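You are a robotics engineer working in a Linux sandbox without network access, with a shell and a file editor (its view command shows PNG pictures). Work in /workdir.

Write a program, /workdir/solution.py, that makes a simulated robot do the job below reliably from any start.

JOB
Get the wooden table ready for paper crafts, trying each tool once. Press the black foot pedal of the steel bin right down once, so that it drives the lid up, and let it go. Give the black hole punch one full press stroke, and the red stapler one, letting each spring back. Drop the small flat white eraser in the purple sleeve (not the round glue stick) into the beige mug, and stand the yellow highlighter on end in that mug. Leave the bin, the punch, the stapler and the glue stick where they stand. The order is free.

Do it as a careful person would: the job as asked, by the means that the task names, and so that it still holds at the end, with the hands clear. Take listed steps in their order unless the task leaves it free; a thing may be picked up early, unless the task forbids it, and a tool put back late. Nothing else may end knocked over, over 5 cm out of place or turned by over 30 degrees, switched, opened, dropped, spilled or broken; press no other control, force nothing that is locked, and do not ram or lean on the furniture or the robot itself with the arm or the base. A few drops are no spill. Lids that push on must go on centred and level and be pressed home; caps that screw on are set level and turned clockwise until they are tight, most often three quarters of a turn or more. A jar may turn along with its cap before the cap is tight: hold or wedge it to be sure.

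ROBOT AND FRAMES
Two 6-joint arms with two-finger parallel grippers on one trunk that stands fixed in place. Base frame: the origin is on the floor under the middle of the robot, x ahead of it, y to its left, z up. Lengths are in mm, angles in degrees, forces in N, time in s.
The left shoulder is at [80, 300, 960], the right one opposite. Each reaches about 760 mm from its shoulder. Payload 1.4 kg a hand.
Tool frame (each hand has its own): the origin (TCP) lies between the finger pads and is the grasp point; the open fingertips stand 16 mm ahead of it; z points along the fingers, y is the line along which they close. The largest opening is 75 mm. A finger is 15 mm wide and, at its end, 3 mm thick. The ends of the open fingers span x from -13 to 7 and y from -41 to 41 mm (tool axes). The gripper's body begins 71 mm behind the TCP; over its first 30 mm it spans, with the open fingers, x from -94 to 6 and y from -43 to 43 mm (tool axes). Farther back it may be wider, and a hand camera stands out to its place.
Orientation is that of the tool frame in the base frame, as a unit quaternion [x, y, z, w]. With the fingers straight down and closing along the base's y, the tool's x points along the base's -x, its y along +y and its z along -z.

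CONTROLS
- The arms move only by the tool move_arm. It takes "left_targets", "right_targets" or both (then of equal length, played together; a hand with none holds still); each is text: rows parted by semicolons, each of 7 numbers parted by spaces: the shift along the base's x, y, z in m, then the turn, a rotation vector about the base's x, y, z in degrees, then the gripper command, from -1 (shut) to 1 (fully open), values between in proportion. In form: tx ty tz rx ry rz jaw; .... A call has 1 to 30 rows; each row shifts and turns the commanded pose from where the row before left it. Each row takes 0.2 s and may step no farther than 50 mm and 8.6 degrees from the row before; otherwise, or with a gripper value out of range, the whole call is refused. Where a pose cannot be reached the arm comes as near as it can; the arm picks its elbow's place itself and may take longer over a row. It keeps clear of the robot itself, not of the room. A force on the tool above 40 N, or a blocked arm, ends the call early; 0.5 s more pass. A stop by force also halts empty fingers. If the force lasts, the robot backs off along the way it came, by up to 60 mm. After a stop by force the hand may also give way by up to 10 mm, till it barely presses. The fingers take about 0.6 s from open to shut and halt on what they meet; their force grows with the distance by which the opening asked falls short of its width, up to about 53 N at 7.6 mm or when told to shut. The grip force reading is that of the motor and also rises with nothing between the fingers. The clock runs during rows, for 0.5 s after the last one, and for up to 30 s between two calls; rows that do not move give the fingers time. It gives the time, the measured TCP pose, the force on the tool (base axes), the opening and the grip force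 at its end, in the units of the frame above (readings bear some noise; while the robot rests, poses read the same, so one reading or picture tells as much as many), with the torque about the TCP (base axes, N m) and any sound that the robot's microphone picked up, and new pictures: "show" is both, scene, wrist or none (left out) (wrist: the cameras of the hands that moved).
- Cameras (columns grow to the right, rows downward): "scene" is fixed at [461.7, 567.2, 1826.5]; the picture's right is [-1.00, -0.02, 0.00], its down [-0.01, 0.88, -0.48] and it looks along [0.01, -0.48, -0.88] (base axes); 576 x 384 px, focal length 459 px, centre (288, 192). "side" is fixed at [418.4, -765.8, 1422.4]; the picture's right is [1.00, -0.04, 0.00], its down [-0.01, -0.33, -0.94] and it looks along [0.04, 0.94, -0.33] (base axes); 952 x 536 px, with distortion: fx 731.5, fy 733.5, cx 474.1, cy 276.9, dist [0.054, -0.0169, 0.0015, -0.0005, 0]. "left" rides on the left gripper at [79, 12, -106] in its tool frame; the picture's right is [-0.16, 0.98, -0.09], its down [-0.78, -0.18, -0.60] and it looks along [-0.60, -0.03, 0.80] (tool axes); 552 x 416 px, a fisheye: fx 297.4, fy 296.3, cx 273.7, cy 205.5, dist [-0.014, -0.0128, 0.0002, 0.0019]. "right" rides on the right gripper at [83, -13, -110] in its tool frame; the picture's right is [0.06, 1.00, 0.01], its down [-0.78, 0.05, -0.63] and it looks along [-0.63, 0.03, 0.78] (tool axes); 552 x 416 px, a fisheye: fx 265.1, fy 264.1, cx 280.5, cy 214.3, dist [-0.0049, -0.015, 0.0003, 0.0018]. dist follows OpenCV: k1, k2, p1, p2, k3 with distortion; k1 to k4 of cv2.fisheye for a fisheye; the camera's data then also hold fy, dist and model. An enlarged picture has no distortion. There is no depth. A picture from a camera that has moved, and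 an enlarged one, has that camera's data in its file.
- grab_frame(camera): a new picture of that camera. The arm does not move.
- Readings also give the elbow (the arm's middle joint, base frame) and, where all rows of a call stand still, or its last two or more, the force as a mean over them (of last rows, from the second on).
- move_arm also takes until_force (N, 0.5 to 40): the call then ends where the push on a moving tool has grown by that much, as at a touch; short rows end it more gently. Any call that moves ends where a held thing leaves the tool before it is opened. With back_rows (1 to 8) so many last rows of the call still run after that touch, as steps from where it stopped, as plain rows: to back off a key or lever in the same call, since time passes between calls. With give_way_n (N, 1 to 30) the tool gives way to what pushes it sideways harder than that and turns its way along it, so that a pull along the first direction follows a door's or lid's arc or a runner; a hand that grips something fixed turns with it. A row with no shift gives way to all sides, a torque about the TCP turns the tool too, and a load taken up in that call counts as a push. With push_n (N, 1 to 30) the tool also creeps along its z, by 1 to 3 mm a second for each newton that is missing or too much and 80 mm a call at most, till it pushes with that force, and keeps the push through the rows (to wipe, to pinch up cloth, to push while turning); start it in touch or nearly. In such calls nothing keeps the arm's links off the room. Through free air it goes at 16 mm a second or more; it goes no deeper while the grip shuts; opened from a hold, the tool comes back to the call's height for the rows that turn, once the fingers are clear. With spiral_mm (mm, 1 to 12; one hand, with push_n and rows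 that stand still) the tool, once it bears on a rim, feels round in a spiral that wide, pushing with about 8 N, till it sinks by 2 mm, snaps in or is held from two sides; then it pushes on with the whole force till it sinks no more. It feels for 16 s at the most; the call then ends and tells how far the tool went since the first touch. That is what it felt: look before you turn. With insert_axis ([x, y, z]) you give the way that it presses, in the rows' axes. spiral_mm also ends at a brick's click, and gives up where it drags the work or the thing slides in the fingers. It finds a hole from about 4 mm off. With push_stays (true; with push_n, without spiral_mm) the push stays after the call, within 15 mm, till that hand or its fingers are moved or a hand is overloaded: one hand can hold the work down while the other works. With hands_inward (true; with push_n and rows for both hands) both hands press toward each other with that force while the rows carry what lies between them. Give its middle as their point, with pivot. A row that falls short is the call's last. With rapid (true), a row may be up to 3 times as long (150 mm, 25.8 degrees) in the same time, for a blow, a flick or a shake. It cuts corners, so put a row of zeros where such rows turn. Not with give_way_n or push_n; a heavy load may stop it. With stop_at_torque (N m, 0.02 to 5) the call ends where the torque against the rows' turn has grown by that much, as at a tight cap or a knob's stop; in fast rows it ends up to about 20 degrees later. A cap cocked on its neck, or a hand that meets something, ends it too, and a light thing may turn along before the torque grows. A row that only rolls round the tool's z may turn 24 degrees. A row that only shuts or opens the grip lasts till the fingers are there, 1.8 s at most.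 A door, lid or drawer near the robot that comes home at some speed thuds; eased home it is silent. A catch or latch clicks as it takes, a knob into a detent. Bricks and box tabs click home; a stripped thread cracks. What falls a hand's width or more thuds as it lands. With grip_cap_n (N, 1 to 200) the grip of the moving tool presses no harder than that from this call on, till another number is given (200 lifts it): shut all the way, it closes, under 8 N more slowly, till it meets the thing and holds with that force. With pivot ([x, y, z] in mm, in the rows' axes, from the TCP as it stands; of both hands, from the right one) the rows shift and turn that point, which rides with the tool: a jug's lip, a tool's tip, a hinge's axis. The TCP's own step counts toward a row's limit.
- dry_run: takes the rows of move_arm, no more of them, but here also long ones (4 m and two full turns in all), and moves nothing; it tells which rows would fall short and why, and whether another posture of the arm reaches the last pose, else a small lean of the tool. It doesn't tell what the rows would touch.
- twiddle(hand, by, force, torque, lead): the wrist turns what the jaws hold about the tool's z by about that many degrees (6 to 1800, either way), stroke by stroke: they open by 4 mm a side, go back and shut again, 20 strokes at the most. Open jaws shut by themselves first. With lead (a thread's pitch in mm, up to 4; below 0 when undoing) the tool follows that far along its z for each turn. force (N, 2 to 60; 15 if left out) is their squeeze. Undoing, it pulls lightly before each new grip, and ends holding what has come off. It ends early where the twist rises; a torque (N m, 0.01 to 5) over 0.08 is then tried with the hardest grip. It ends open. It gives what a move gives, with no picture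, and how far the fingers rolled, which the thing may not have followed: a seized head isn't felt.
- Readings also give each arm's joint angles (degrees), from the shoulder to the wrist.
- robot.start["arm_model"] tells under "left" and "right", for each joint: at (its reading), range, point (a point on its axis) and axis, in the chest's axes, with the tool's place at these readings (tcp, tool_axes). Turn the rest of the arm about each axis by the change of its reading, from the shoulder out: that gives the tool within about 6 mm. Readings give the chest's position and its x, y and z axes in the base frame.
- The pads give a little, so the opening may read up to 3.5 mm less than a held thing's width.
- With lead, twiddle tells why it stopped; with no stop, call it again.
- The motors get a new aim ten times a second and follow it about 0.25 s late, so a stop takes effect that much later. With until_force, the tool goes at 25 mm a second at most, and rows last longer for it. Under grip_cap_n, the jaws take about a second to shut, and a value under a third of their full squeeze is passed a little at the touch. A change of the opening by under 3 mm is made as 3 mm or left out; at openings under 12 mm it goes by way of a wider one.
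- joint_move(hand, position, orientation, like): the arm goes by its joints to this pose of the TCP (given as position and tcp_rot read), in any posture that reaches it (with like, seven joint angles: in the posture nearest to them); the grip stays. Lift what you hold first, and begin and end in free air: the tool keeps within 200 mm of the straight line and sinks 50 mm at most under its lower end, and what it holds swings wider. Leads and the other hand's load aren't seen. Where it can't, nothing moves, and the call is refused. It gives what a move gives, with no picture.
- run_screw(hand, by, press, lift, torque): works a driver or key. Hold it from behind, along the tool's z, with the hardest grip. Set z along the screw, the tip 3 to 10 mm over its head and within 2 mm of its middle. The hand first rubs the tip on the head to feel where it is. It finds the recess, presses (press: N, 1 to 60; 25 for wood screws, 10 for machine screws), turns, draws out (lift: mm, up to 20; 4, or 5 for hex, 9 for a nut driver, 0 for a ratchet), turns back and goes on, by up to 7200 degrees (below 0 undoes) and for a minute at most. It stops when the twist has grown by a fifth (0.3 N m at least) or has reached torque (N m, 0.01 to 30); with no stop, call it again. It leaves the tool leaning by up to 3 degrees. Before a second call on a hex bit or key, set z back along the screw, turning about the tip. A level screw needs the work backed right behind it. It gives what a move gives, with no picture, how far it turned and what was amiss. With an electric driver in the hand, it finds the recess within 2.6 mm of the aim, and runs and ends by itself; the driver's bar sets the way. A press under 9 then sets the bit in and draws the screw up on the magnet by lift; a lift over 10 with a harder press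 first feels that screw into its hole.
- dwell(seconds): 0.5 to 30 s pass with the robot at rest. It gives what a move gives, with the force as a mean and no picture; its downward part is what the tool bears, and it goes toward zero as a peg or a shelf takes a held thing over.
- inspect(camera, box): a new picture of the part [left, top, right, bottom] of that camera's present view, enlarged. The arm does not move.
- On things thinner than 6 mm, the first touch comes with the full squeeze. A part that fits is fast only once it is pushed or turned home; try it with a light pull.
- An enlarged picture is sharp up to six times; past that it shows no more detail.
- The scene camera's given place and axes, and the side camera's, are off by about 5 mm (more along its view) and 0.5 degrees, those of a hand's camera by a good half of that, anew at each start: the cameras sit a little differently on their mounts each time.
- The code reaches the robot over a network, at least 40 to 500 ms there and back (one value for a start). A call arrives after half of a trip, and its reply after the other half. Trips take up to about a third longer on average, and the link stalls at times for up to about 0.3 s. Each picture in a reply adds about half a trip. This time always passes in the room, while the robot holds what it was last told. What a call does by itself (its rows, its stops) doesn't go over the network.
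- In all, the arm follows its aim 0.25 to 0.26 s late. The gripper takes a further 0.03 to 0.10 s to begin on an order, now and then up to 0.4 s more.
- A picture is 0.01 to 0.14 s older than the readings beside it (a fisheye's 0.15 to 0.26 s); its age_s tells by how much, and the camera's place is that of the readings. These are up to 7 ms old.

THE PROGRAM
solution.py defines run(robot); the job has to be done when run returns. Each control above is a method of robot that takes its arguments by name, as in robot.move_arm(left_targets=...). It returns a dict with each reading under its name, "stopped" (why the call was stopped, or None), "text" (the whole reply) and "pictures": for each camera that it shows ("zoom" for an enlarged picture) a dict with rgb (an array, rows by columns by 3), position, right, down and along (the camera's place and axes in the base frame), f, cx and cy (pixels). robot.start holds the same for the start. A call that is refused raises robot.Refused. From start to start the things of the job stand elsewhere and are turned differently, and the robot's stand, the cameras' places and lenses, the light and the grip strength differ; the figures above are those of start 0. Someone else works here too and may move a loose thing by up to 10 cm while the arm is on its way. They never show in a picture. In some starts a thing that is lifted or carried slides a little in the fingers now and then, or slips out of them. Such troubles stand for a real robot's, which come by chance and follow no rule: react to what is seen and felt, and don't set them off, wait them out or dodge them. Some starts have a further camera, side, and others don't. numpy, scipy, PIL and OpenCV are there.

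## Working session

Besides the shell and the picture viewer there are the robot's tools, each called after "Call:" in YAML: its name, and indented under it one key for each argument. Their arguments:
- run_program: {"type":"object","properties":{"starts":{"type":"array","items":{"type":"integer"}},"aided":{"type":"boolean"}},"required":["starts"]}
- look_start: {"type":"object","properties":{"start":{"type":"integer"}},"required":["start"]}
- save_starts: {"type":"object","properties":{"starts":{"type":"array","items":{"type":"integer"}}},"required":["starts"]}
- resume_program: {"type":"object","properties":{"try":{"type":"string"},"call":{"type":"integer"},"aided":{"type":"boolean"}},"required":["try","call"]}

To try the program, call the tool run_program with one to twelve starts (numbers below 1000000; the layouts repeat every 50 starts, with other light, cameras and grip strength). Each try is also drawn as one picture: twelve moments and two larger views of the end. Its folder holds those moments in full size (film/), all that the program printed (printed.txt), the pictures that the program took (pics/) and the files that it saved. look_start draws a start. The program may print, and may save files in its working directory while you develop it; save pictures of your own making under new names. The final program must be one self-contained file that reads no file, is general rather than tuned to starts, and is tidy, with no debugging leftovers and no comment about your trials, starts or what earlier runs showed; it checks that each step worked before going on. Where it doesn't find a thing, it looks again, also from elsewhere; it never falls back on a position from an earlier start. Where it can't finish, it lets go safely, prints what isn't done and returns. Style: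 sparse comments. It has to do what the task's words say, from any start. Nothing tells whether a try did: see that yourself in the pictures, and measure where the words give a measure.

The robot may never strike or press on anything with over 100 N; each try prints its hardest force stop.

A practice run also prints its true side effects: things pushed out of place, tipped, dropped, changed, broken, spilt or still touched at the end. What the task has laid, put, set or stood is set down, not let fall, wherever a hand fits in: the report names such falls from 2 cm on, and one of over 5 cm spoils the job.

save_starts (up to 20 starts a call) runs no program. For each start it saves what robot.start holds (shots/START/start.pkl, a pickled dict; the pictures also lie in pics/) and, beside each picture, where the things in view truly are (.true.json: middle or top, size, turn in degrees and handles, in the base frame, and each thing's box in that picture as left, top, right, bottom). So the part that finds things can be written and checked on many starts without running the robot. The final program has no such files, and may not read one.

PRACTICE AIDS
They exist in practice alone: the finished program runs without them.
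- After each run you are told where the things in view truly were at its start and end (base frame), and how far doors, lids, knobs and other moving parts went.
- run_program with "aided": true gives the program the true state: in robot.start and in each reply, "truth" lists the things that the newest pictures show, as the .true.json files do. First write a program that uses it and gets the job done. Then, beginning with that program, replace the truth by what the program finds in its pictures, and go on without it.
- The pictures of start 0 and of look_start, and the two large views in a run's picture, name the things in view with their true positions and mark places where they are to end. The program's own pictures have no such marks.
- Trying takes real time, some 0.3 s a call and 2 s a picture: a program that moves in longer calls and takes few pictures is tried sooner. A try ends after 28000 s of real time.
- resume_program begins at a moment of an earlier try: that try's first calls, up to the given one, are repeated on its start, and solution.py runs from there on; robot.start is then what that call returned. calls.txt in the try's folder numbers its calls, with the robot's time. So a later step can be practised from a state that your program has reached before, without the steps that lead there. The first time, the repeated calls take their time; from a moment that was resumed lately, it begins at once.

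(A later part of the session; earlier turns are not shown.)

View /workdir/view/a.png

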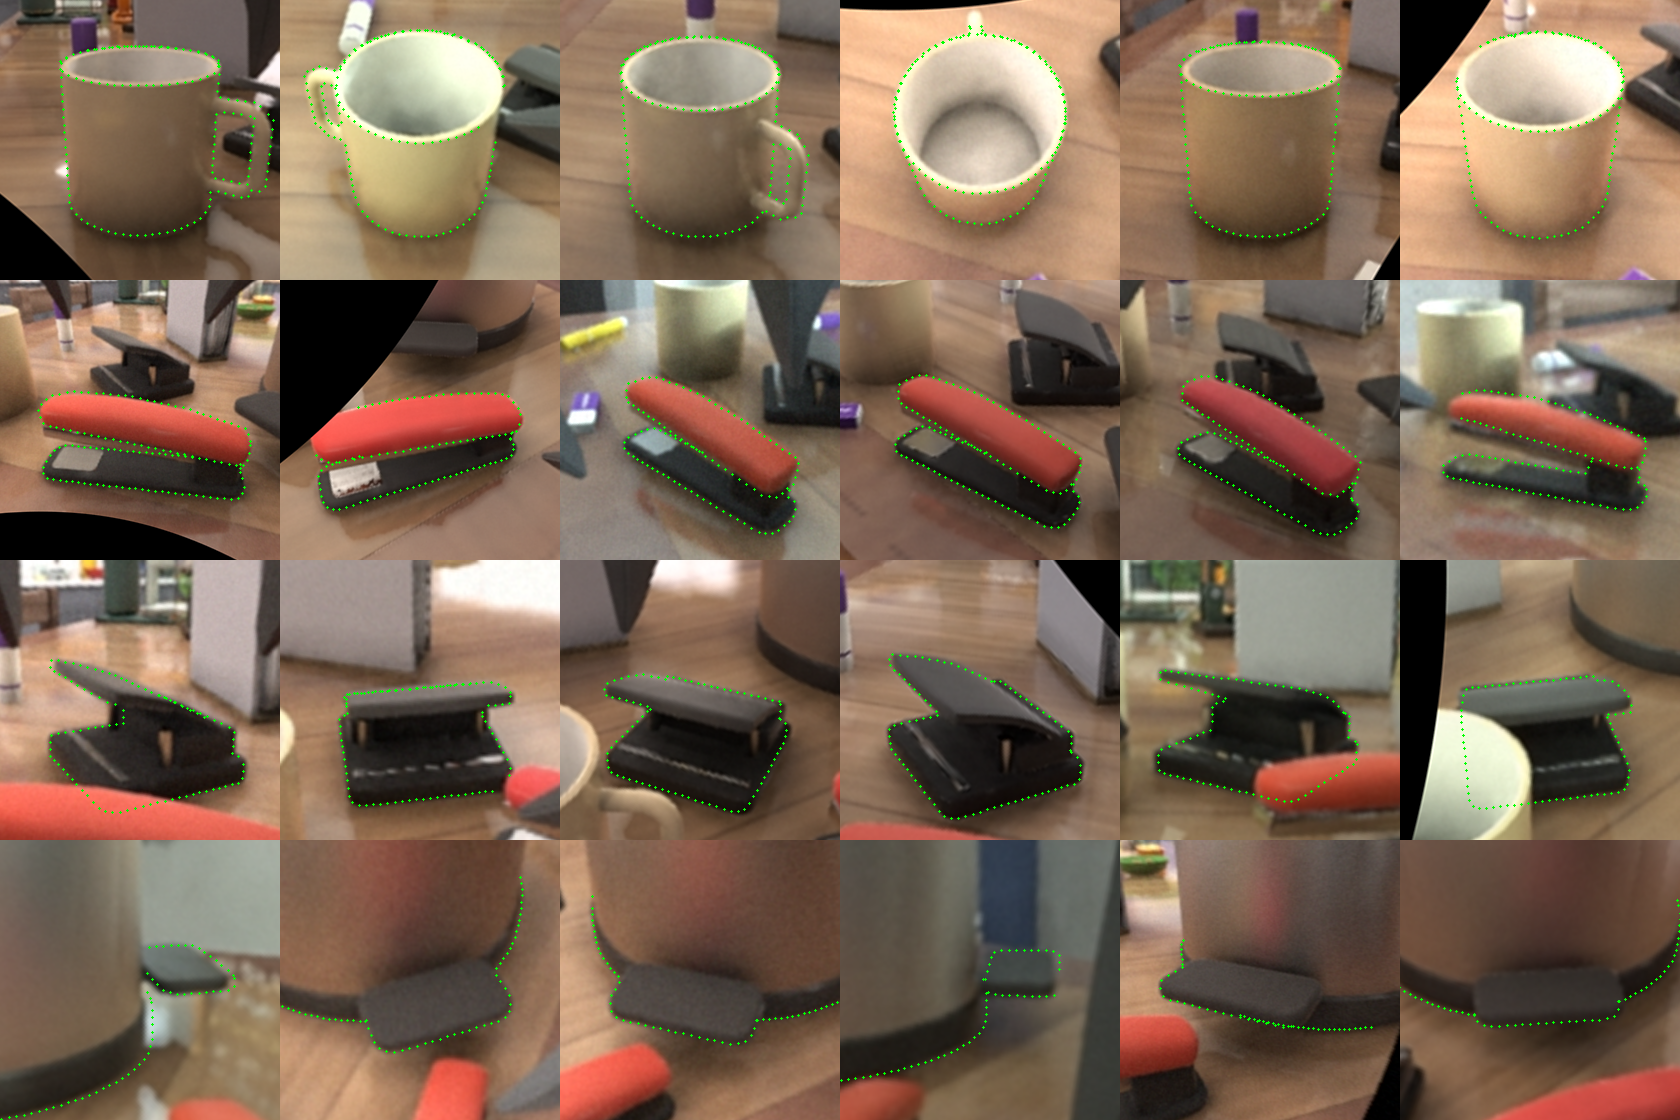

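```bash
cd /workdir && ls -la . dev src view runs | head -120 && cat dev/base.py
```

```text
.:
total 64
drwxr-xr-x  9 agent agent  4096 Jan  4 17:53 .
drwxr-xr-x 22 root  root   4096 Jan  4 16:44 ..
-rw-r--r--  1 agent agent  1470 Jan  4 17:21 cam.py
drwxr-xr-x  2 agent agent  4096 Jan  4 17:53 dev
-rw-r--r--  1 agent agent  1682 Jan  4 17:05 kin.py
-rw-r--r--  1 agent agent   593 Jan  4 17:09 mont.py
drwxr-xr-x  2 agent agent  4096 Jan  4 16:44 pics
drwxr-xr-x 12 agent agent  4096 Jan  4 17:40 runs
drwxr-xr-x 40 agent agent  4096 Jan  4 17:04 shots
-rw-r--r--  1 agent agent 10839 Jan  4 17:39 solution.py
drwxr-xr-x  2 agent agent  4096 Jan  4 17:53 src
drwxr-xr-x  3 agent agent  4096 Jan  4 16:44 start0
-rw-r--r--  1 agent agent   845 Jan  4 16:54 truths.py
drwxr-xr-x  2 agent agent  4096 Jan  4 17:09 view

dev:
total 104
drwxr-xr-x 2 agent agent  4096 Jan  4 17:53 .
drwxr-xr-x 9 agent agent  4096 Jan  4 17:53 ..
-rw-r--r-- 1 agent agent  4814 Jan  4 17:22 ba.py
-rw-r--r-- 1 agent agent 12109 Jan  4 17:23 ba0.pkl
-rw-r--r-- 1 agent agent 12109 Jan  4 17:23 ba1.pkl
-rw-r--r-- 1 agent agent 12109 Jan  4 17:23 ba2.pkl
-rw-r--r-- 1 agent agent 12109 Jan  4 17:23 ba5.pkl
-rw-r--r-- 1 agent agent  8369 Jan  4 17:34 base.py
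-rw-r--r-- 1 agent agent  1260 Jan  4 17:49 colstat.py
-rw-r--r-- 1 agent agent  1721 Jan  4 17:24 errfit.py
-rw-r--r-- 1 agent agent  1463 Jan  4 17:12 exp1.py
-rw-r--r-- 1 agent agent  2948 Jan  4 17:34 exp2.py
-rw-r--r-- 1 agent agent  2470 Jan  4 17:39 exp3.py
-rw-r--r-- 1 agent agent  6689 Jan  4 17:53 shapes.py

runs:
total 48
drwxr-xr-x 12 agent agent 4096 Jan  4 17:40 .
drwxr-xr-x  9 agent agent 4096 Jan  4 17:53 ..
drwxr-xr-x  4 agent agent 4096 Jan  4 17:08 003_start0
drwxr-xr-x  4 agent agent 4096 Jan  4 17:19 004_start0
drwxr-xr-x  4 agent agent 4096 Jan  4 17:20 004_start1
drwxr-xr-x  4 agent agent 4096 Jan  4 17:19 004_start2
drwxr-xr-x  4 agent agent 4096 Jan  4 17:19 004_start5
drwxr-xr-x  4 agent agent 4096 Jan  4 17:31 005_start1
drwxr-xr-x  4 agent agent 4096 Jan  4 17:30 005_start2
drwxr-xr-x  4 agent agent 4096 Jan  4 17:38 006_start1
drwxr-xr-x  4 agent agent 4096 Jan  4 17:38 006_start2
drwxr-xr-x  4 agent agent 4096 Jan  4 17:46 007_start4

src:
total 12
drwxr-xr-x 2 agent agent 4096 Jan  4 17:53 .
drwxr-xr-x 9 agent agent 4096 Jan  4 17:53 ..
-rw-r--r-- 1 agent agent 1278 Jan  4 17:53 10_head.py

view:
total 15916
drwxr-xr-x 2 agent agent    4096 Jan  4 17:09 .
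drwxr-xr-x 9 agent agent    4096 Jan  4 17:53 ..
-rw-r--r-- 1 agent agent 2124567 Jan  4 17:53 a.png
-rw-r--r-- 1 agent agent 1980674 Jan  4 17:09 b.png
-rw-r--r-- 1 agent agent 2110456 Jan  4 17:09 c.png
-rw-r--r-- 1 agent agent 3370338 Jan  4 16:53 scenes0.png
-rw-r--r-- 1 agent agent 3291502 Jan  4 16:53 scenes1.png
-rw-r--r-- 1 agent agent 3400789 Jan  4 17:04 scenes2.png
import itertools
import numpy as np
import cv2
from scipy.spatial.transform import Rotation as Rot

UP = np.array([0., 0., 1.])
UPPER, FORE, WRIST = 264., np.array([245., 0., 60.]), 74.
WRIST_IN_TOOL = np.array([-44., 0., -166.3])
TOOL_AXES = np.array([[0., 0., 1.], [0., 1., 0.], [-1., 0., 0.]])
TIP = np.array([0., 0., 16.])
STIFFNESS = np.array([80., 80., 80., 10., 10., 10.])
LOW = np.radians([-140, -60, 22, -88, -88, -118])
HIGH = np.radians([140, 118, 175, 88, 88, 118])


def turn(axis, angle):
    angle = np.asarray(angle, float)
    i, j = (axis + 1) % 3, (axis + 2) % 3
    R = np.zeros(angle.shape + (3, 3))
    R[..., axis, axis] = 1
    R[..., i, i] = R[..., j, j] = np.cos(angle)
    R[..., j, i] = np.sin(angle)
    R[..., i, j] = -np.sin(angle)
    return R


class Chain:
    def __init__(self, root):
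        self.root = np.array(root, float)

    def links(self, q):
        q = np.asarray(q)
        A = turn(2, q[..., 0])
        shoulder = self.root + 20 * A[..., 0]
        elbow = shoulder + UPPER * (A @ turn(1, q[..., 1]))[..., 2]
        B = A @ turn(1, q[..., 1] + q[..., 2] - np.pi / 2)
        knuckle = elbow + B @ FORE
        C = B @ turn(1, q[..., 3])
        wrist = knuckle + WRIST * C[..., 0]
        R = C @ turn(2, q[..., 4]) @ turn(0, q[..., 5]) @ TOOL_AXES
        return wrist - R @ WRIST_IN_TOOL, R, elbow, knuckle, wrist + 65 * C[..., 2]

    def pose(self, q):
        return self.links(q)[:2]

    def strain(self, q, force):
        tips = [p + R @ TIP for p, R in (self.pose(q[..., None, :] + d * np.eye(6)) for d in (0, 1e-4))]
        return q + (tips[1] - tips[0]) @ force * 10 / STIFFNESS

    def joints(self, p, R):
        w = p + R @ WRIST_IN_TOOL - self.root
        az = np.arctan2(w[..., 1], w[..., 0])
        M = turn(2, -az) @ R @ TOOL_AXES.T
        pitch = np.arctan2(-M[..., 2, 0], M[..., 0, 0])
        yaw = np.arcsin(np.clip(M[..., 1, 0], -1, 1))
        roll = np.arctan2(-M[..., 1, 2], M[..., 1, 1])
        r = np.hypot(w[..., 0], w[..., 1]) - 20 - WRIST * np.cos(pitch)
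        z = w[..., 2] + WRIST * np.sin(pitch)
        fore = np.linalg.norm(FORE)
        bend = np.arccos(np.clip((r * r + z * z - UPPER ** 2 - fore ** 2) / (2 * UPPER * fore), -1, 1))
        shoulder = np.arctan2(r, z) - np.arctan2(fore * np.sin(bend), UPPER + fore * np.cos(bend))
        elbow = bend + np.arctan2(FORE[2], FORE[0])
        return np.stack([az, shoulder, elbow, pitch - shoulder - elbow + np.pi / 2, yaw, roll], -1)


def slack(q):
    return np.degrees(np.minimum(q - LOW, HIGH - q).min(-1))


def hand_balls(opening, camera):
    balls = []
    for s in (-1, 1):
        for x, y, z, r in [(-3, 2, 10, 6), (-5, 3, -3, 8), (-3, 6, -20, 9), (-18, 6, -20, 9), (-4, 14, -38, 12), (-32, 12, -38, 13),
                           (-6, 20, -55, 13), (-32, 18, -56, 15), (-58, 14, -57, 15), (-82, 10, -62, 13),
                           (-15, 0, -76, 14), (-44, 0, -76, 14), (-75, 0, -76, 14)]:
            balls.append((x, s * (opening / 2 + y if y else 38), z, r))
    balls += [(-44, 0, z, 33) for z in (-95, -130, -165)] + [(-15, 0, -76, 15), (-80, 0, -85, 22)]
    balls += [(*(camera + [7, 0, -9]), 17)]
    balls += [(*(camera + [7, 0, -9] + t * (np.array([-20, 0, -125]) - camera)), 9) for t in (.25, .5, .75)]
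    return np.array(balls, float)


def gap(points, block):
    x, y, yaw, a, b, r, top = block
    dx, dy = points[..., 0] - x, points[..., 1] - y
    u = np.abs(dx * np.cos(yaw) + dy * np.sin(yaw)) - a
    v = np.abs(dy * np.cos(yaw) - dx * np.sin(yaw)) - b
    side = np.hypot(np.maximum(u, 0), np.maximum(v, 0)) + np.minimum(np.maximum(u, v), 0) - r
    above = points[..., 2] - top
    return np.hypot(np.maximum(side, 0), np.maximum(above, 0)) + np.minimum(np.maximum(side, above), 0)


class Arm(Chain):
    def __init__(self, robot, side):
        super().__init__([60, 300 if side == 'left' else -300, 960])
        self.robot, self.side, self.jaw = robot, side, 1.
        self.read(robot.start)
        self.aim = self.p, self.R
        self.camera = self.R.T @ (robot.start['pictures'][side]['position'] - self.p)

    def read(self, reply):
        self.reply = reply
        self.p = np.array(reply[self.side + '_position'])
        self.R = Rot.from_quat(reply[self.side + '_tcp_rot']).as_matrix()
        self.force = np.array(reply[self.side + '_ft_force'])
        self.opening = reply[self.side + '_opening']

    def send(self, poses, **options):
        for i in range(0, len(poses), 30):
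            rows = []
            for p, R in poses[i:i + 30]:
                step = *(p - self.aim[0]) / 1000, *Rot.from_matrix(R @ self.aim[1].T).as_rotvec(degrees=True), self.jaw
                rows.append(' '.join(f'{v:.5f}' for v in step))
                self.aim = p, R
            self.read(self.robot.move_arm(**{self.side + '_targets': '; '.join(rows)}, **options))
            if self.reply['stopped']:
                print('STOP', self.reply['stopped'])
                self.aim = self.p, self.R
                return False
        return True

    def body(self, q, opening=75):
        p, R, elbow, knuckle, motor = self.links(q)
        balls = hand_balls(opening, self.camera)
        hand = p[..., None, :] + balls[:, :3] @ np.swapaxes(R, -1, -2)
        rest = np.stack([motor] + [knuckle + t * (elbow - knuckle) for t in (0, .2, .4, .6, .8, 1)], -2)
        return np.concatenate([hand, rest], -2), np.r_[balls[:, 3], [45] * 7]

    def clearance(self, q, blocks, opening=75):
        points, radii = self.body(q, opening)
        return np.min([(gap(points, b) - radii).min(-1) for b in blocks], 0)

    def swing(self, goal):
        q = self.joints(*self.aim)
        path = np.linspace(q, goal, 200)
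        p, R = self.pose(path)
        cost = np.maximum(np.linalg.norm(np.diff(p, axis=0), axis=1) / 40, Rot.from_matrix(R[1:] @ R[:-1].transpose(0, 2, 1)).magnitude() / np.radians(7.5))
        s = np.r_[0, np.cumsum(cost + 1e-9)]
        t = np.interp(np.linspace(0, s[-1], int(s[-1]) + 2)[1:], s, np.linspace(0, 1, 200))
        return self.send(list(zip(*self.pose(q + t[:, None] * (goal - q)))))

    def travel(self, goal, blocks):
        q = self.joints(*self.aim)
        need = min(25, self.clearance(np.array([q, goal]), blocks).min() - 2)
        rng = np.random.default_rng(0)
        vias = (q + goal) / 2 + rng.normal(size=(400, 6)) * np.linspace(0, .9, 400)[:, None]
        vias = vias[slack(vias) > min(2, slack(q), slack(goal)) - .01]
        for via in vias[np.argsort(np.linalg.norm(vias - q, axis=1) + np.linalg.norm(vias - goal, axis=1))]:
            if self.clearance(np.r_[np.linspace(q, via, 25), np.linspace(via, goal, 25)], blocks).min() >= need:
                return self.swing(via) and self.swing(goal)
        print('no path')
        return False

    def line(self, p, step=30, **options):
        n = int(np.linalg.norm(p - self.aim[0]) / step) + 1
        return self.send([(x, self.aim[1]) for x in np.linspace(self.aim[0], p, n + 1)[1:]], **options)

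    def settle(self, p):
        for _ in range(4):
            e = p - self.p
            print('   settle', e)
            if np.linalg.norm(e) < 1.5: break
            self.line(self.aim[0] + e)


PARK = np.radians([0, -35, 120, 55, 0, 0])


def truth_blocks(T):
    zt = T['eraser']['foot_top_z'][0]
    B = {'table': (0, 0, 0, 0, 0, 5000, zt)}
    for n, t in T.items():
        if 'size' in t and 'centre' in t:
            x, y, _ = t['centre']
            B[n] = (x, y, np.radians(t['yaw']), t['size'][0] / 2, t['size'][1] / 2, 0, t['foot_top_z'][1] + (34 if n in ('stapler', 'hole punch') else 0))
    t = T['trash can pedal']
    d = np.array(t['centre']) - t['pivot']; yaw = np.arctan2(d[1], d[0]); d = d / np.linalg.norm(d)
    c = t['centre'] - 150 * d
    B['trash can'] = (c[0], c[1], 0, 0, 0, 128, zt + 390)
    B['pedal'] = (*t['centre'][:2], yaw, 22, 42, 0, zt + 44)
    if 'hole punch' not in B and 'hole punch lever' in T:
        B['hole punch'] = (*T['hole punch lever']['centre'][:2], 0, 0, 0, 70, zt + 72)
    return B, zt


def zoom_box(c, p, r):
    v = np.array(p) - c['position']; z = v @ c['along']
    u = c['cx'] + c['f'] * (v @ c['right']) / z; w = c['cy'] + c['f'] * (v @ c['down']) / z; h = c['f'] * r / z
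    H, W = c['rgb'].shape[:2]
    return [int(max(0, u - h)), int(max(0, w - h)), int(min(W, u + h)), int(min(H, w + h))]
```

```bash
cd /workdir && cat dev/shapes.py && cat src/10_head.py && cat cam.py truths.py mont.py
```

```text
import sys;sys.path[:0]=['.','dev']
exec(open('src/10_head.py').read())
import pickle
from cam import Cam,patch,Rot
from mont import mont
def slab(x0,x1,half,z0,z1,corner=0.):
    a=np.linspace(0,np.pi/2,max(1,min(10,int(corner/3)+1)))
    xy=[((x0+x1)/2+sx*((x1-x0)/2-corner+corner*np.cos(t)),sy*(half-corner+corner*np.sin(t))) for t in a for sx in(-1,1) for sy in(-1,1)]
    return np.array([(x,y,z) for x,y in xy for z in(z0,z1)])
def drum(r,z0,z1): return slab(-r,r,r,z0,z1,r)
def rod(x0,x1,r,h): return drum(r,x0,x1)[:,::-1]+[0,0,h]
def mirrored(*v):
    v=np.reshape(v,(-1,3));return np.r_[v,v*[1,-1,1]]
def features(rgb):
    R,G,B=np.moveaxis(cv2.GaussianBlur(rgb.astype(np.float32),(0,0),.7),2,0);v=np.maximum(np.maximum(R,G),B)+40
    return dict(red=np.clip(((R-G-.7*abs(G-B))/v-.12)/.35,0,1.3),purple=np.clip((np.minimum(B-G,2.5*(R-G))/v-.02)/.35,0,1.3),
      yellow=np.clip(((G-B-abs(R-G))/(v+100)-.0)/.22,0,1.3),dark=-np.log(np.maximum(R+abs(R-B),25)+30)/.5,cream=np.log(np.maximum(3*G-R-B,0)+30)/.35,pale=(2*B-R)/(v+20)/.2)
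SH={'eraser':[('purple',slab,[-31,9,11.2,0,11.6]),('cream',slab,[9,31,10.7,0,11])],
'highlighter':[('yellow',rod,[-53,61,8.2,8.5]),('cream',rod,[-61,-53,7.5,8.5])],
'mug':[('cream',drum,[50,1,100]),('pale',drum,[46,100,101.5]),('cream',slab,[76,87,6,28,80,3]),('cream',slab,[50,80,6,76,86]),('cream',slab,[50,78,6,20,30])],
'stapler':[('red',mirrored,[70,10,44, 69,10,56, 60,16,42, 58,15,54, 50,8,61, 10,17,50, 10,8,57, -30,8,49, -66,16,22,-68,15,32,-68,8,38,-72,11,23]),('dark',slab,[-75,75,19,0,9,10]),('dark',slab,[-70,-40,14,9,26])],
'hole punch':[('dark',slab,[-50,50,55,0,16,8]),('dark',slab,[-46,-12,50,16,36]),('dark',mirrored,[44,47,66,43,47,71,20,49,65,-5,50,54,-33,50,37,-30,50,32,5,50,53])],
'trash can':[('dark',drum,[125,0,22]),(None,drum,[121,22,350]),('dark',slab,[127,173,42,34,44,12])],
'glue stick':[('purple',drum,[13,62,100]),('cream',drum,[12.5,0,62])]}
D=[]
for s in(0,1,2,5):
  L=pickle.load(open(f'runs/004_start{s}/log.pkl','rb'));T={t['name']:t for n,r,_ in L for t in r['truth']}
  mask={h:cv2.dilate((np.percentile([r['pictures'][h]['rgb'].max(2) for n,r,_ in L[3:] if n==h],85,axis=0)<115).astype(np.uint8),np.ones((21,21))) for h in('left','right')}
  for (n,r,_),b in zip(L[1:],pickle.load(open(f'dev/ba{s}.pkl','rb'))):
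    if n not in mask: continue
    c=Cam(r['pictures'][n]);c.pos+=b[1][:3];c.R=Rot.from_rotvec(b[1][3:],degrees=True).as_matrix()@c.R;c.c=c.c-.5;c.mask=mask[n];c.F={k:v.astype(np.float16) for k,v in features(c.rgb).items()};D.append((c,T))
def pose(k,T):
    t=T[k];z=t['foot_top_z'][0];yaw=t['yaw']*DEG+{'stapler':np.pi,'hole punch':-np.pi/2,'trash can':-np.pi/2}.get(k,0)
    sc={'stapler':t['size'][0]/150,'hole punch':t['size'][0]/110,'glue stick':t['size'][2]/100}.get(k,1)
    o=np.r_[t['centre'][:2],z]
    if k=='mug': o-=turn(2,yaw)[:,0]*18.5
    return o,turn(2,yaw)*sc
def hit(planes,o,P,far,grow):
    den=(P-o)@planes[:,:3].T;num=grow-(planes[:,:3]@o+planes[:,3]);t=num/np.where(abs(den)<1e-9,1e-9,den)
    return np.where(den<-1e-9,t,0).max(1)<np.minimum(np.where(den>=-1e-9,t,1e9).min(1),far)
def outline(c,o,M,parts,planes):
    out=[];ol=np.linalg.solve(M,c.pos-o)
    for i,(col,V) in enumerate(parts):
        if col is None: continue
        W=o+V@M.T;z=unit(W.mean(0)-c.pos);x=unit(np.cross(z,UP));y=np.cross(z,x);d=W-c.pos
        uv=np.c_[d@x,d@y]/(d@z)[:,None]*length(W.mean(0)-c.pos)
        h=cv2.convexHull(uv.astype(np.float32),returnPoints=False)[:,0];h2=np.roll(h,-1);l=length(uv[h2]-uv[h]);cs=np.r_[0,np.cumsum(l)]
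        s=np.arange(2,cs[-1],5);e=np.searchsorted(cs,s)-1;f=(s-cs[e])/l[e];a,b=h[e],h2[e]
        loc=V[a]*(1-f[:,None])+V[b]*f[:,None];P=o+loc@M.T;n=unit(np.cross(W[b]-W[a],P-c.pos));n*=np.sign(((P-W.mean(0))*n).sum(1))[:,None]
        ok=np.ones(len(P),bool);lo=loc+n@np.linalg.inv(M).T*1.5
        for j,(cj,_) in enumerate(parts):
            if j!=i and col!='pale': ok&=~hit(planes[j],ol,lo if cj==col else loc,9 if cj==col else 1,0 if cj==col else -1)
        u=c.project(P).round().astype(int);ok&=(u>8).all(1)&(u<[544,408]).all(1);u=np.clip(u,0,[551,415]);ok&=c.mask[u[:,1],u[:,0]]==0
        out.append((i,a[ok],b[ok],f[ok],P[ok],n[ok]))
    return out
ims=[]
for k,sh in SH.items():
    x0=np.concatenate([p for _,_,p in sh]).astype(float);x=x0.copy();cut=np.cumsum([len(p) for _,_,p in sh])[:-1]
    def build(x):
        r=[]
        for (col,fn,p0),p in zip(sh,np.split(x,cut)):
            if fn is slab and len(p)==6: p=np.r_[p[:5],p0[5]]
            V=fn(*p) if fn not in(drum,rod) else (drum(30,p[1],p[2])*[p[0]/30,p[0]/30,1] if fn is drum else (drum(30,p[0],p[1])*[p[2]/30,p[2]/30,1])[:,::-1]+[0,0,p[3]])
            r.append((col,V))
        return r
    DD=[(c,*pose(k,T)) for c,T in D if k in T and not(k=='glue stick' and T[k]['size'][2]<60 or T[k]['tilt'])]
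    for it in range(5):
        parts=build(x);planes=[ConvexHull(V).equations for _,V in parts];dV=[[(b[1]-a[1])/.01 for a,b in zip(parts,build(x+.01*e))] for e in np.eye(len(x))]
        A=[];y=[];w=[];C={}
        for c,o,M in DD:
            for i,a,b,f,P,n in outline(c,o,M,parts,planes):
                if not len(P): continue
                s=np.linspace(-8,8,33);uv=c.project(P[:,None]+s[:,None]*n[:,None]);pr=map_coordinates(c.F[parts[i][0]].astype(np.float32),[uv[...,1],uv[...,0]],order=1,mode='nearest')
                g=(pr[:,:-4]-pr[:,4:])*np.exp(-s[2:-2]**2/2/(5 if it<2 else 3)**2);j=g.argmax(1)
                y.append(s[2:-2][j]);w.append(np.clip(g.max(1),0,.5)**2);C.setdefault(i,[]).append(pr[:,11]-pr[:,21])
                A.append(np.array([(((d[i][a]*(1-f[:,None])+d[i][b]*f[:,None])@M.T)*n).sum(1) for d in dV]).T)
        A=np.vstack(A);y=np.concatenate(y);w=np.concatenate(w)/(1+(y/(4 if it<2 else 1.5))**2)
        x+=np.linalg.solve((A.T*w)@A+np.eye(len(x))*.5,A.T@(w*y)+.5*(x0-x))
    print(k,len(y),'mad',np.median(abs(y)))
    for i,p in enumerate(np.split(x,cut)): print('  ',sh[i][0],p.round(1).tolist(),np.percentile(np.concatenate(C[i]),[25,50]).round(2) if i in C else '')
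    parts=build(x);R=[(sum(len(v[4]) for v in outline(c,o,M,parts,planes))/length(c.pos-o)**.5,i) for i,(c,o,M) in enumerate(DD)]
    if k in('mug','stapler','hole punch','trash can'):
      for _,i in sorted(R)[::-1][:48:8]:
        c,o,M=DD[i];ctr=o+M@([120,0,30] if k=='trash can' else [0,0,45]);im=patch(c,ctr,95,280);z=unit(ctr-c.pos);xx=unit(np.cross(z,UP));yy=np.cross(z,xx)
        for v in outline(c,o,M,parts,planes):
            d=v[4]-c.pos
            for u in np.c_[d@xx,d@yy]/(d@z)[:,None]*length(ctr-c.pos)*139.5/95+139.5: cv2.circle(im,tuple(u.round().astype(int)),1,(0,255,0),-1)
        ims.append(im)
mont(ims,'view/a.png',6,280,280)
"""Press the pedal, the punch and the stapler, and put the eraser and the highlighter into the mug.

Outlines of simple solid models are matched to all pictures in one least-squares fit, which gives the
things' places, the table's height and the errors of the cameras and joints together. Units: mm, rad, N.
"""
import itertools

import cv2
import numpy as np
from scipy.ndimage import map_coordinates, maximum_filter
from scipy.spatial import ConvexHull
from scipy.spatial.transform import Rotation

UP = np.array([0., 0., 1.])
DEG = np.pi / 180


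class Trouble(Exception):
    """A step did not work."""


def turn(axis, angle):
    angle = np.asarray(angle, float)
    i, j = (axis + 1) % 3, (axis + 2) % 3
    R = np.zeros(angle.shape + (3, 3))
    R[..., axis, axis] = 1
    R[..., i, i] = R[..., j, j] = np.cos(angle)
    R[..., j, i] = np.sin(angle)
    R[..., i, j] = -np.sin(angle)
    return R


def length(v):
    return np.linalg.norm(v, axis=-1)


def unit(v):
    return v / (length(v)[..., None] + 1e-12)


def grid(*axes):
    return np.array(list(itertools.product(*axes)), float)


def disc_grid(radius, step):
    axis = step * np.arange(-int(radius / step), int(radius / step) + 1)
    points = grid(axis, axis)
    return points[length(points) <= radius]


import numpy as np,cv2
from scipy.spatial.transform import Rotation as Rot
class Cam:
    def __init__(s,p):
        s.rgb=p.get('rgb');s.pos=np.array(p['position'],float)
        s.R=Rot.from_matrix(np.array([p['right'],p['down'],p['along']],float).T).as_matrix()
        s.f=np.array([p['f'],p.get('fy',p['f'])]);s.c=np.array([p['cx'],p['cy']]);s.k=p.get('dist');s.model=p.get('model')
    def project(s,P):
        v=(np.asarray(P,float)-s.pos)@s.R
        if s.model=='fisheye':
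            r=np.hypot(v[...,0],v[...,1])+1e-9;t=np.arctan2(r,v[...,2]);k=s.k;t2=t*t
            xy=v[...,:2]*(t*(1+t2*(k[0]+t2*(k[1]+t2*(k[2]+t2*k[3]))))/r)[...,None]
        else:
            xy=v[...,:2]/v[...,2:]
            if s.k is not None:
                k1,k2,p1,p2,k3=s.k;x,y=xy[...,0],xy[...,1];r=x*x+y*y;g=1+r*(k1+r*(k2+r*k3))
                xy=np.stack([x*g+2*p1*x*y+p2*(r+2*x*x),y*g+p1*(r+2*y*y)+2*p2*x*y],-1)
        return xy*s.f+s.c
def corners(t):
    import itertools
    R=Rot.from_euler('z',t['yaw'],degrees=True).as_matrix()
    return np.array([t['centre']+R@(np.array(c)*t['size']) for c in itertools.product((-.5,.5),repeat=3)])
def patch(c,P,half,n=300):
    z=np.array(P,float)-c.pos;z/=np.linalg.norm(z);x=np.cross(z,[0,0,1.]);x/=np.linalg.norm(x);y=np.cross(z,x)
    g=np.linspace(-half,half,n);uv=c.project(np.array(P)+g[None,:,None]*x+g[:,None,None]*y).astype(np.float32)
    return cv2.remap(c.rgb[...,::-1].copy(),uv[...,0],uv[...,1],cv2.INTER_CUBIC)
import json,glob,pickle,sys
import numpy as np
def load(i):
    T={}
    for f in glob.glob(f'shots/{i}/pics/*.true.json'):
        for t in json.load(open(f))['things']:
            T.setdefault(t['name'],t)
    return T
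if __name__=='__main__':
    ids=sorted(int(p.split('/')[1]) for p in glob.glob('shots/*'))
    A={i:load(i) for i in ids}
    names=sorted({n for T in A.values() for n in T})
    for n in names:
        print('==',n)
        for i in ids:
            t=A[i].get(n)
            if t: print(i,{k:v for k,v in t.items() if k not in('name','box','moves','now','tilt')}.values())
    for i in ids:
        s=pickle.load(open(f'shots/{i}/start.pkl','rb'))
        print(i,[(c,p['position'].round().tolist(),p['f'],p['rgb'].shape[:2],p.get('model')) for c,p in s['pictures'].items() if c in('scene','side')], s['left_position'])
import cv2,numpy as np,sys
def mont(ims,out,cols=3,w=552,h=416):
    T=[]
    for im in ims:
        if isinstance(im,str): im=cv2.imread(im)
        s=min(w/im.shape[1],h/im.shape[0]);im=cv2.resize(im,None,fx=s,fy=s,interpolation=cv2.INTER_AREA if s<1 else cv2.INTER_CUBIC)[:h,:w]
        c=np.zeros((h,w,3),np.uint8);c[:im.shape[0],:im.shape[1]]=im;T.append(c)
    while len(T)%cols:T.append(np.zeros((h,w,3),np.uint8))
    cv2.imwrite(out,np.vstack([np.hstack(T[i:i+cols]) for i in range(0,len(T),cols)]))
if __name__=='__main__':
    mont(sys.argv[5:],sys.argv[1],*map(int,sys.argv[2:5]))
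```

```bash
cd /workdir && cat dev/exp3.py && cat dev/exp2.py | head -120
```

```text
def run(robot):
    np.set_printoptions(precision=1, suppress=True, linewidth=170)
    a = Arm(robot, 'left')
    a.jaw = -1
    a.line(np.r_[a.p[:2], max(a.p[2], 1000)]); a.swing(PARK)
    zt = 905
    for (x, y), az, tilt, roll, mode in [((700, 330), 0, 50, 90, 0), ((780, 330), 0, 68, 90, 0), ((600, 300), 0, 25, 100, 0), ((560, 330), 70, 50, -60, 0), ((780, 330), 0, 68, 90, 1), ((780, 330), 0, 68, 90, 2), ((780, 330), 0, 68, 90, 3)]:
        R = turn(2, np.radians(az)) @ turn(1, -np.radians(tilt)) @ np.diag([-1., 1, -1]) @ turn(2, np.radians(roll))
        p0 = np.array([x, y, zt]) - R @ TIP
        q = a.joints(p0 + 50 * UP, R)
        print('==', x, y, tilt, mode, np.degrees(q))
        a.swing(q)
        a.line(p0 - 10 * UP, 10)
        hist = []
        for f in (np.r_[6, 10, 13, np.arange(14, 38, .5)] if mode == 0 else [6, 10, 14]):
            qc = a.strain(a.joints(np.r_[p0[:2], a.p[2]], R), -f * UP)
            pc, Rc = a.pose(qc)
            hist.append((f, np.degrees(qc - a.joints(a.p, a.R)), np.linalg.norm(pc - a.p).round(), np.degrees(Rot.from_matrix(Rc @ a.R.T).magnitude()).round(1), a.force, a.p - p0))
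            if not a.send(list(zip(*a.pose(np.linspace(a.joints(*a.aim), qc, 4)[1:])))): break
        print(*hist[-1])
        if mode == 1:
            for k in range(3):
                try:
                    ok = a.send([a.aim] * 20, push_n=28, insert_axis=[0, 0, -1], push_stays=True)
                    print(a.force, a.p - p0, a.reply['text'].split('clock')[0], list(a.reply)[-4:])
                    if not ok: break
                except robot.Refused as e: print(e); break
        if mode >= 2:
            qc = a.strain(a.joints(np.r_[p0[:2], a.p[2]], R), -26 * UP)
            a.send(list(zip(*a.pose(np.linspace(a.joints(*a.aim), qc, 21 if mode == 2 else 3)[1:]))), rapid=mode == 3)
            print(a.force, a.p - p0)
        if not a.reply['stopped']: a.swing(q)
        a.read(robot.dwell(seconds=1)); print('rest', a.p - p0, np.degrees(Rot.from_matrix(R @ a.R.T).magnitude()).round(1))
        a.line(a.aim[0] + [-80, 0, 80])
        print('lifted', a.p - a.aim[0], Rot.from_matrix(a.R @ a.aim[1].T).as_rotvec(degrees=True))
        a.aim = a.pose(np.radians([0, 0, 90, 50, 0, 50]))
        a.read(robot.joint_move(hand='left', position=a.aim[0].tolist(), orientation=Rot.from_matrix(a.aim[1]).as_quat().tolist()))
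        print('jm', a.p - a.aim[0], Rot.from_matrix(a.R @ a.aim[1].T).as_rotvec(degrees=True))

import pickle
def run(robot):
    np.set_printoptions(precision=1, suppress=True, linewidth=170)
    log = []
    arms = [Arm(robot, s) for s in ('left', 'right')]
    T = {t['name']: t for t in robot.start['truth']}
    for a in arms:
        a.jaw = -1
        a.line(np.r_[a.p[:2], max(a.p[2], 1000)]); a.swing(PARK)
    for c in ('scene', 'side'):
        r = robot.grab_frame(camera=c); T.update({t['name']: t for t in r['truth']})
    B, zt = truth_blocks(T)
    g = np.radians(np.array(list(itertools.product(range(-90, 91, 10), range(0, 81, 5), range(-120, 121, 15)))))
    Rs = turn(2, g[:, 0]) @ turn(1, -g[:, 1]) @ np.diag([-1., 1, -1]) @ turn(2, g[:, 2])
    for name, own in (('stapler arm', 'stapler'), ('hole punch lever', 'hole punch'), ('trash can pedal', 'pedal')):
        t = T[name]; h = np.array(t['handles'][0])
        others = [b for k, b in B.items() if k != own]
        best = None
        for a in arms:
            q = a.joints(h + np.array([40, 0, -35])[:, None, None] * UP - Rs @ [0, 0, 16], Rs)
            ok = (slack(q).min(0) > 3) & (slack(a.strain(q[1], -32 * UP)) > 1)
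            if not ok.any(): continue
            cl = a.clearance(q[:, ok], others, 0).min(0)
            cost = np.degrees(g[ok, 1]) + 3 * np.maximum(0, 20 - cl) + .15 * np.degrees(abs(q[1, ok, 5]) + abs(q[1, ok, 4]))
            i = cost.argmin()
            if best is None or cost[i] < best[0]: best = cost[i], a, q[0, ok][i], np.degrees(g[ok][i]), cl[i]
        _, a, q, ang, cl = best
        print(name, a.side, ang, cl, np.degrees(q))
        a.travel(q, B.values())
        hover, R = a.aim; rows = []
        tips = np.array([[-8, 0, 16], [7, 0, 16]]) @ R.T
        p0 = h - tips[tips[:, 2].argmin()]
        a.line(p0 + 15 * UP, 10); a.settle(p0 + 15 * UP)
        a.line(a.aim[0] - 25 * UP, 6)
        d = h - t['pivot']; d[2] = 0; d /= np.linalg.norm(d)
        down = -UP - (.1 * d if own == 'hole punch' else 0)
        for f in list(np.arange(0, 32.1, 2.)) + [24, 16, 12, 8, 4, 0]:
            qc = a.strain(a.joints(np.r_[p0[:2], a.p[2]], R), f * down)
            ok = f == 0 and not rows or a.send(list(zip(*a.pose(np.linspace(a.joints(*a.aim), qc, 5)[1:]))))
            tr = {x['name']: x for x in a.reply['truth']}
            rows.append((f, a.p - p0, a.force, np.degrees(a.joints(a.p, a.R) - a.joints(np.r_[p0[:2], a.p[2]], R)), (tr.get(name, {}).get('now'), tr.get('trash can lid', {}).get('now'), np.subtract(tr.get(name, t)['pivot'], t['pivot'])), a.joints(a.p, a.R), a.reply))
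            if not ok: break
            if f == 32:
                robot.inspect(camera='scene', box=zoom_box(robot.start['pictures']['scene'], h, 120))
                robot.inspect(camera='side', box=zoom_box(robot.start['pictures']['side'], h, 120))
                robot.grab_frame(camera=a.side)
        log.append((name, rows))
        a.swing(q)
        a.travel(PARK, B.values())
    pickle.dump(log, open('log.pkl', 'wb'))
```

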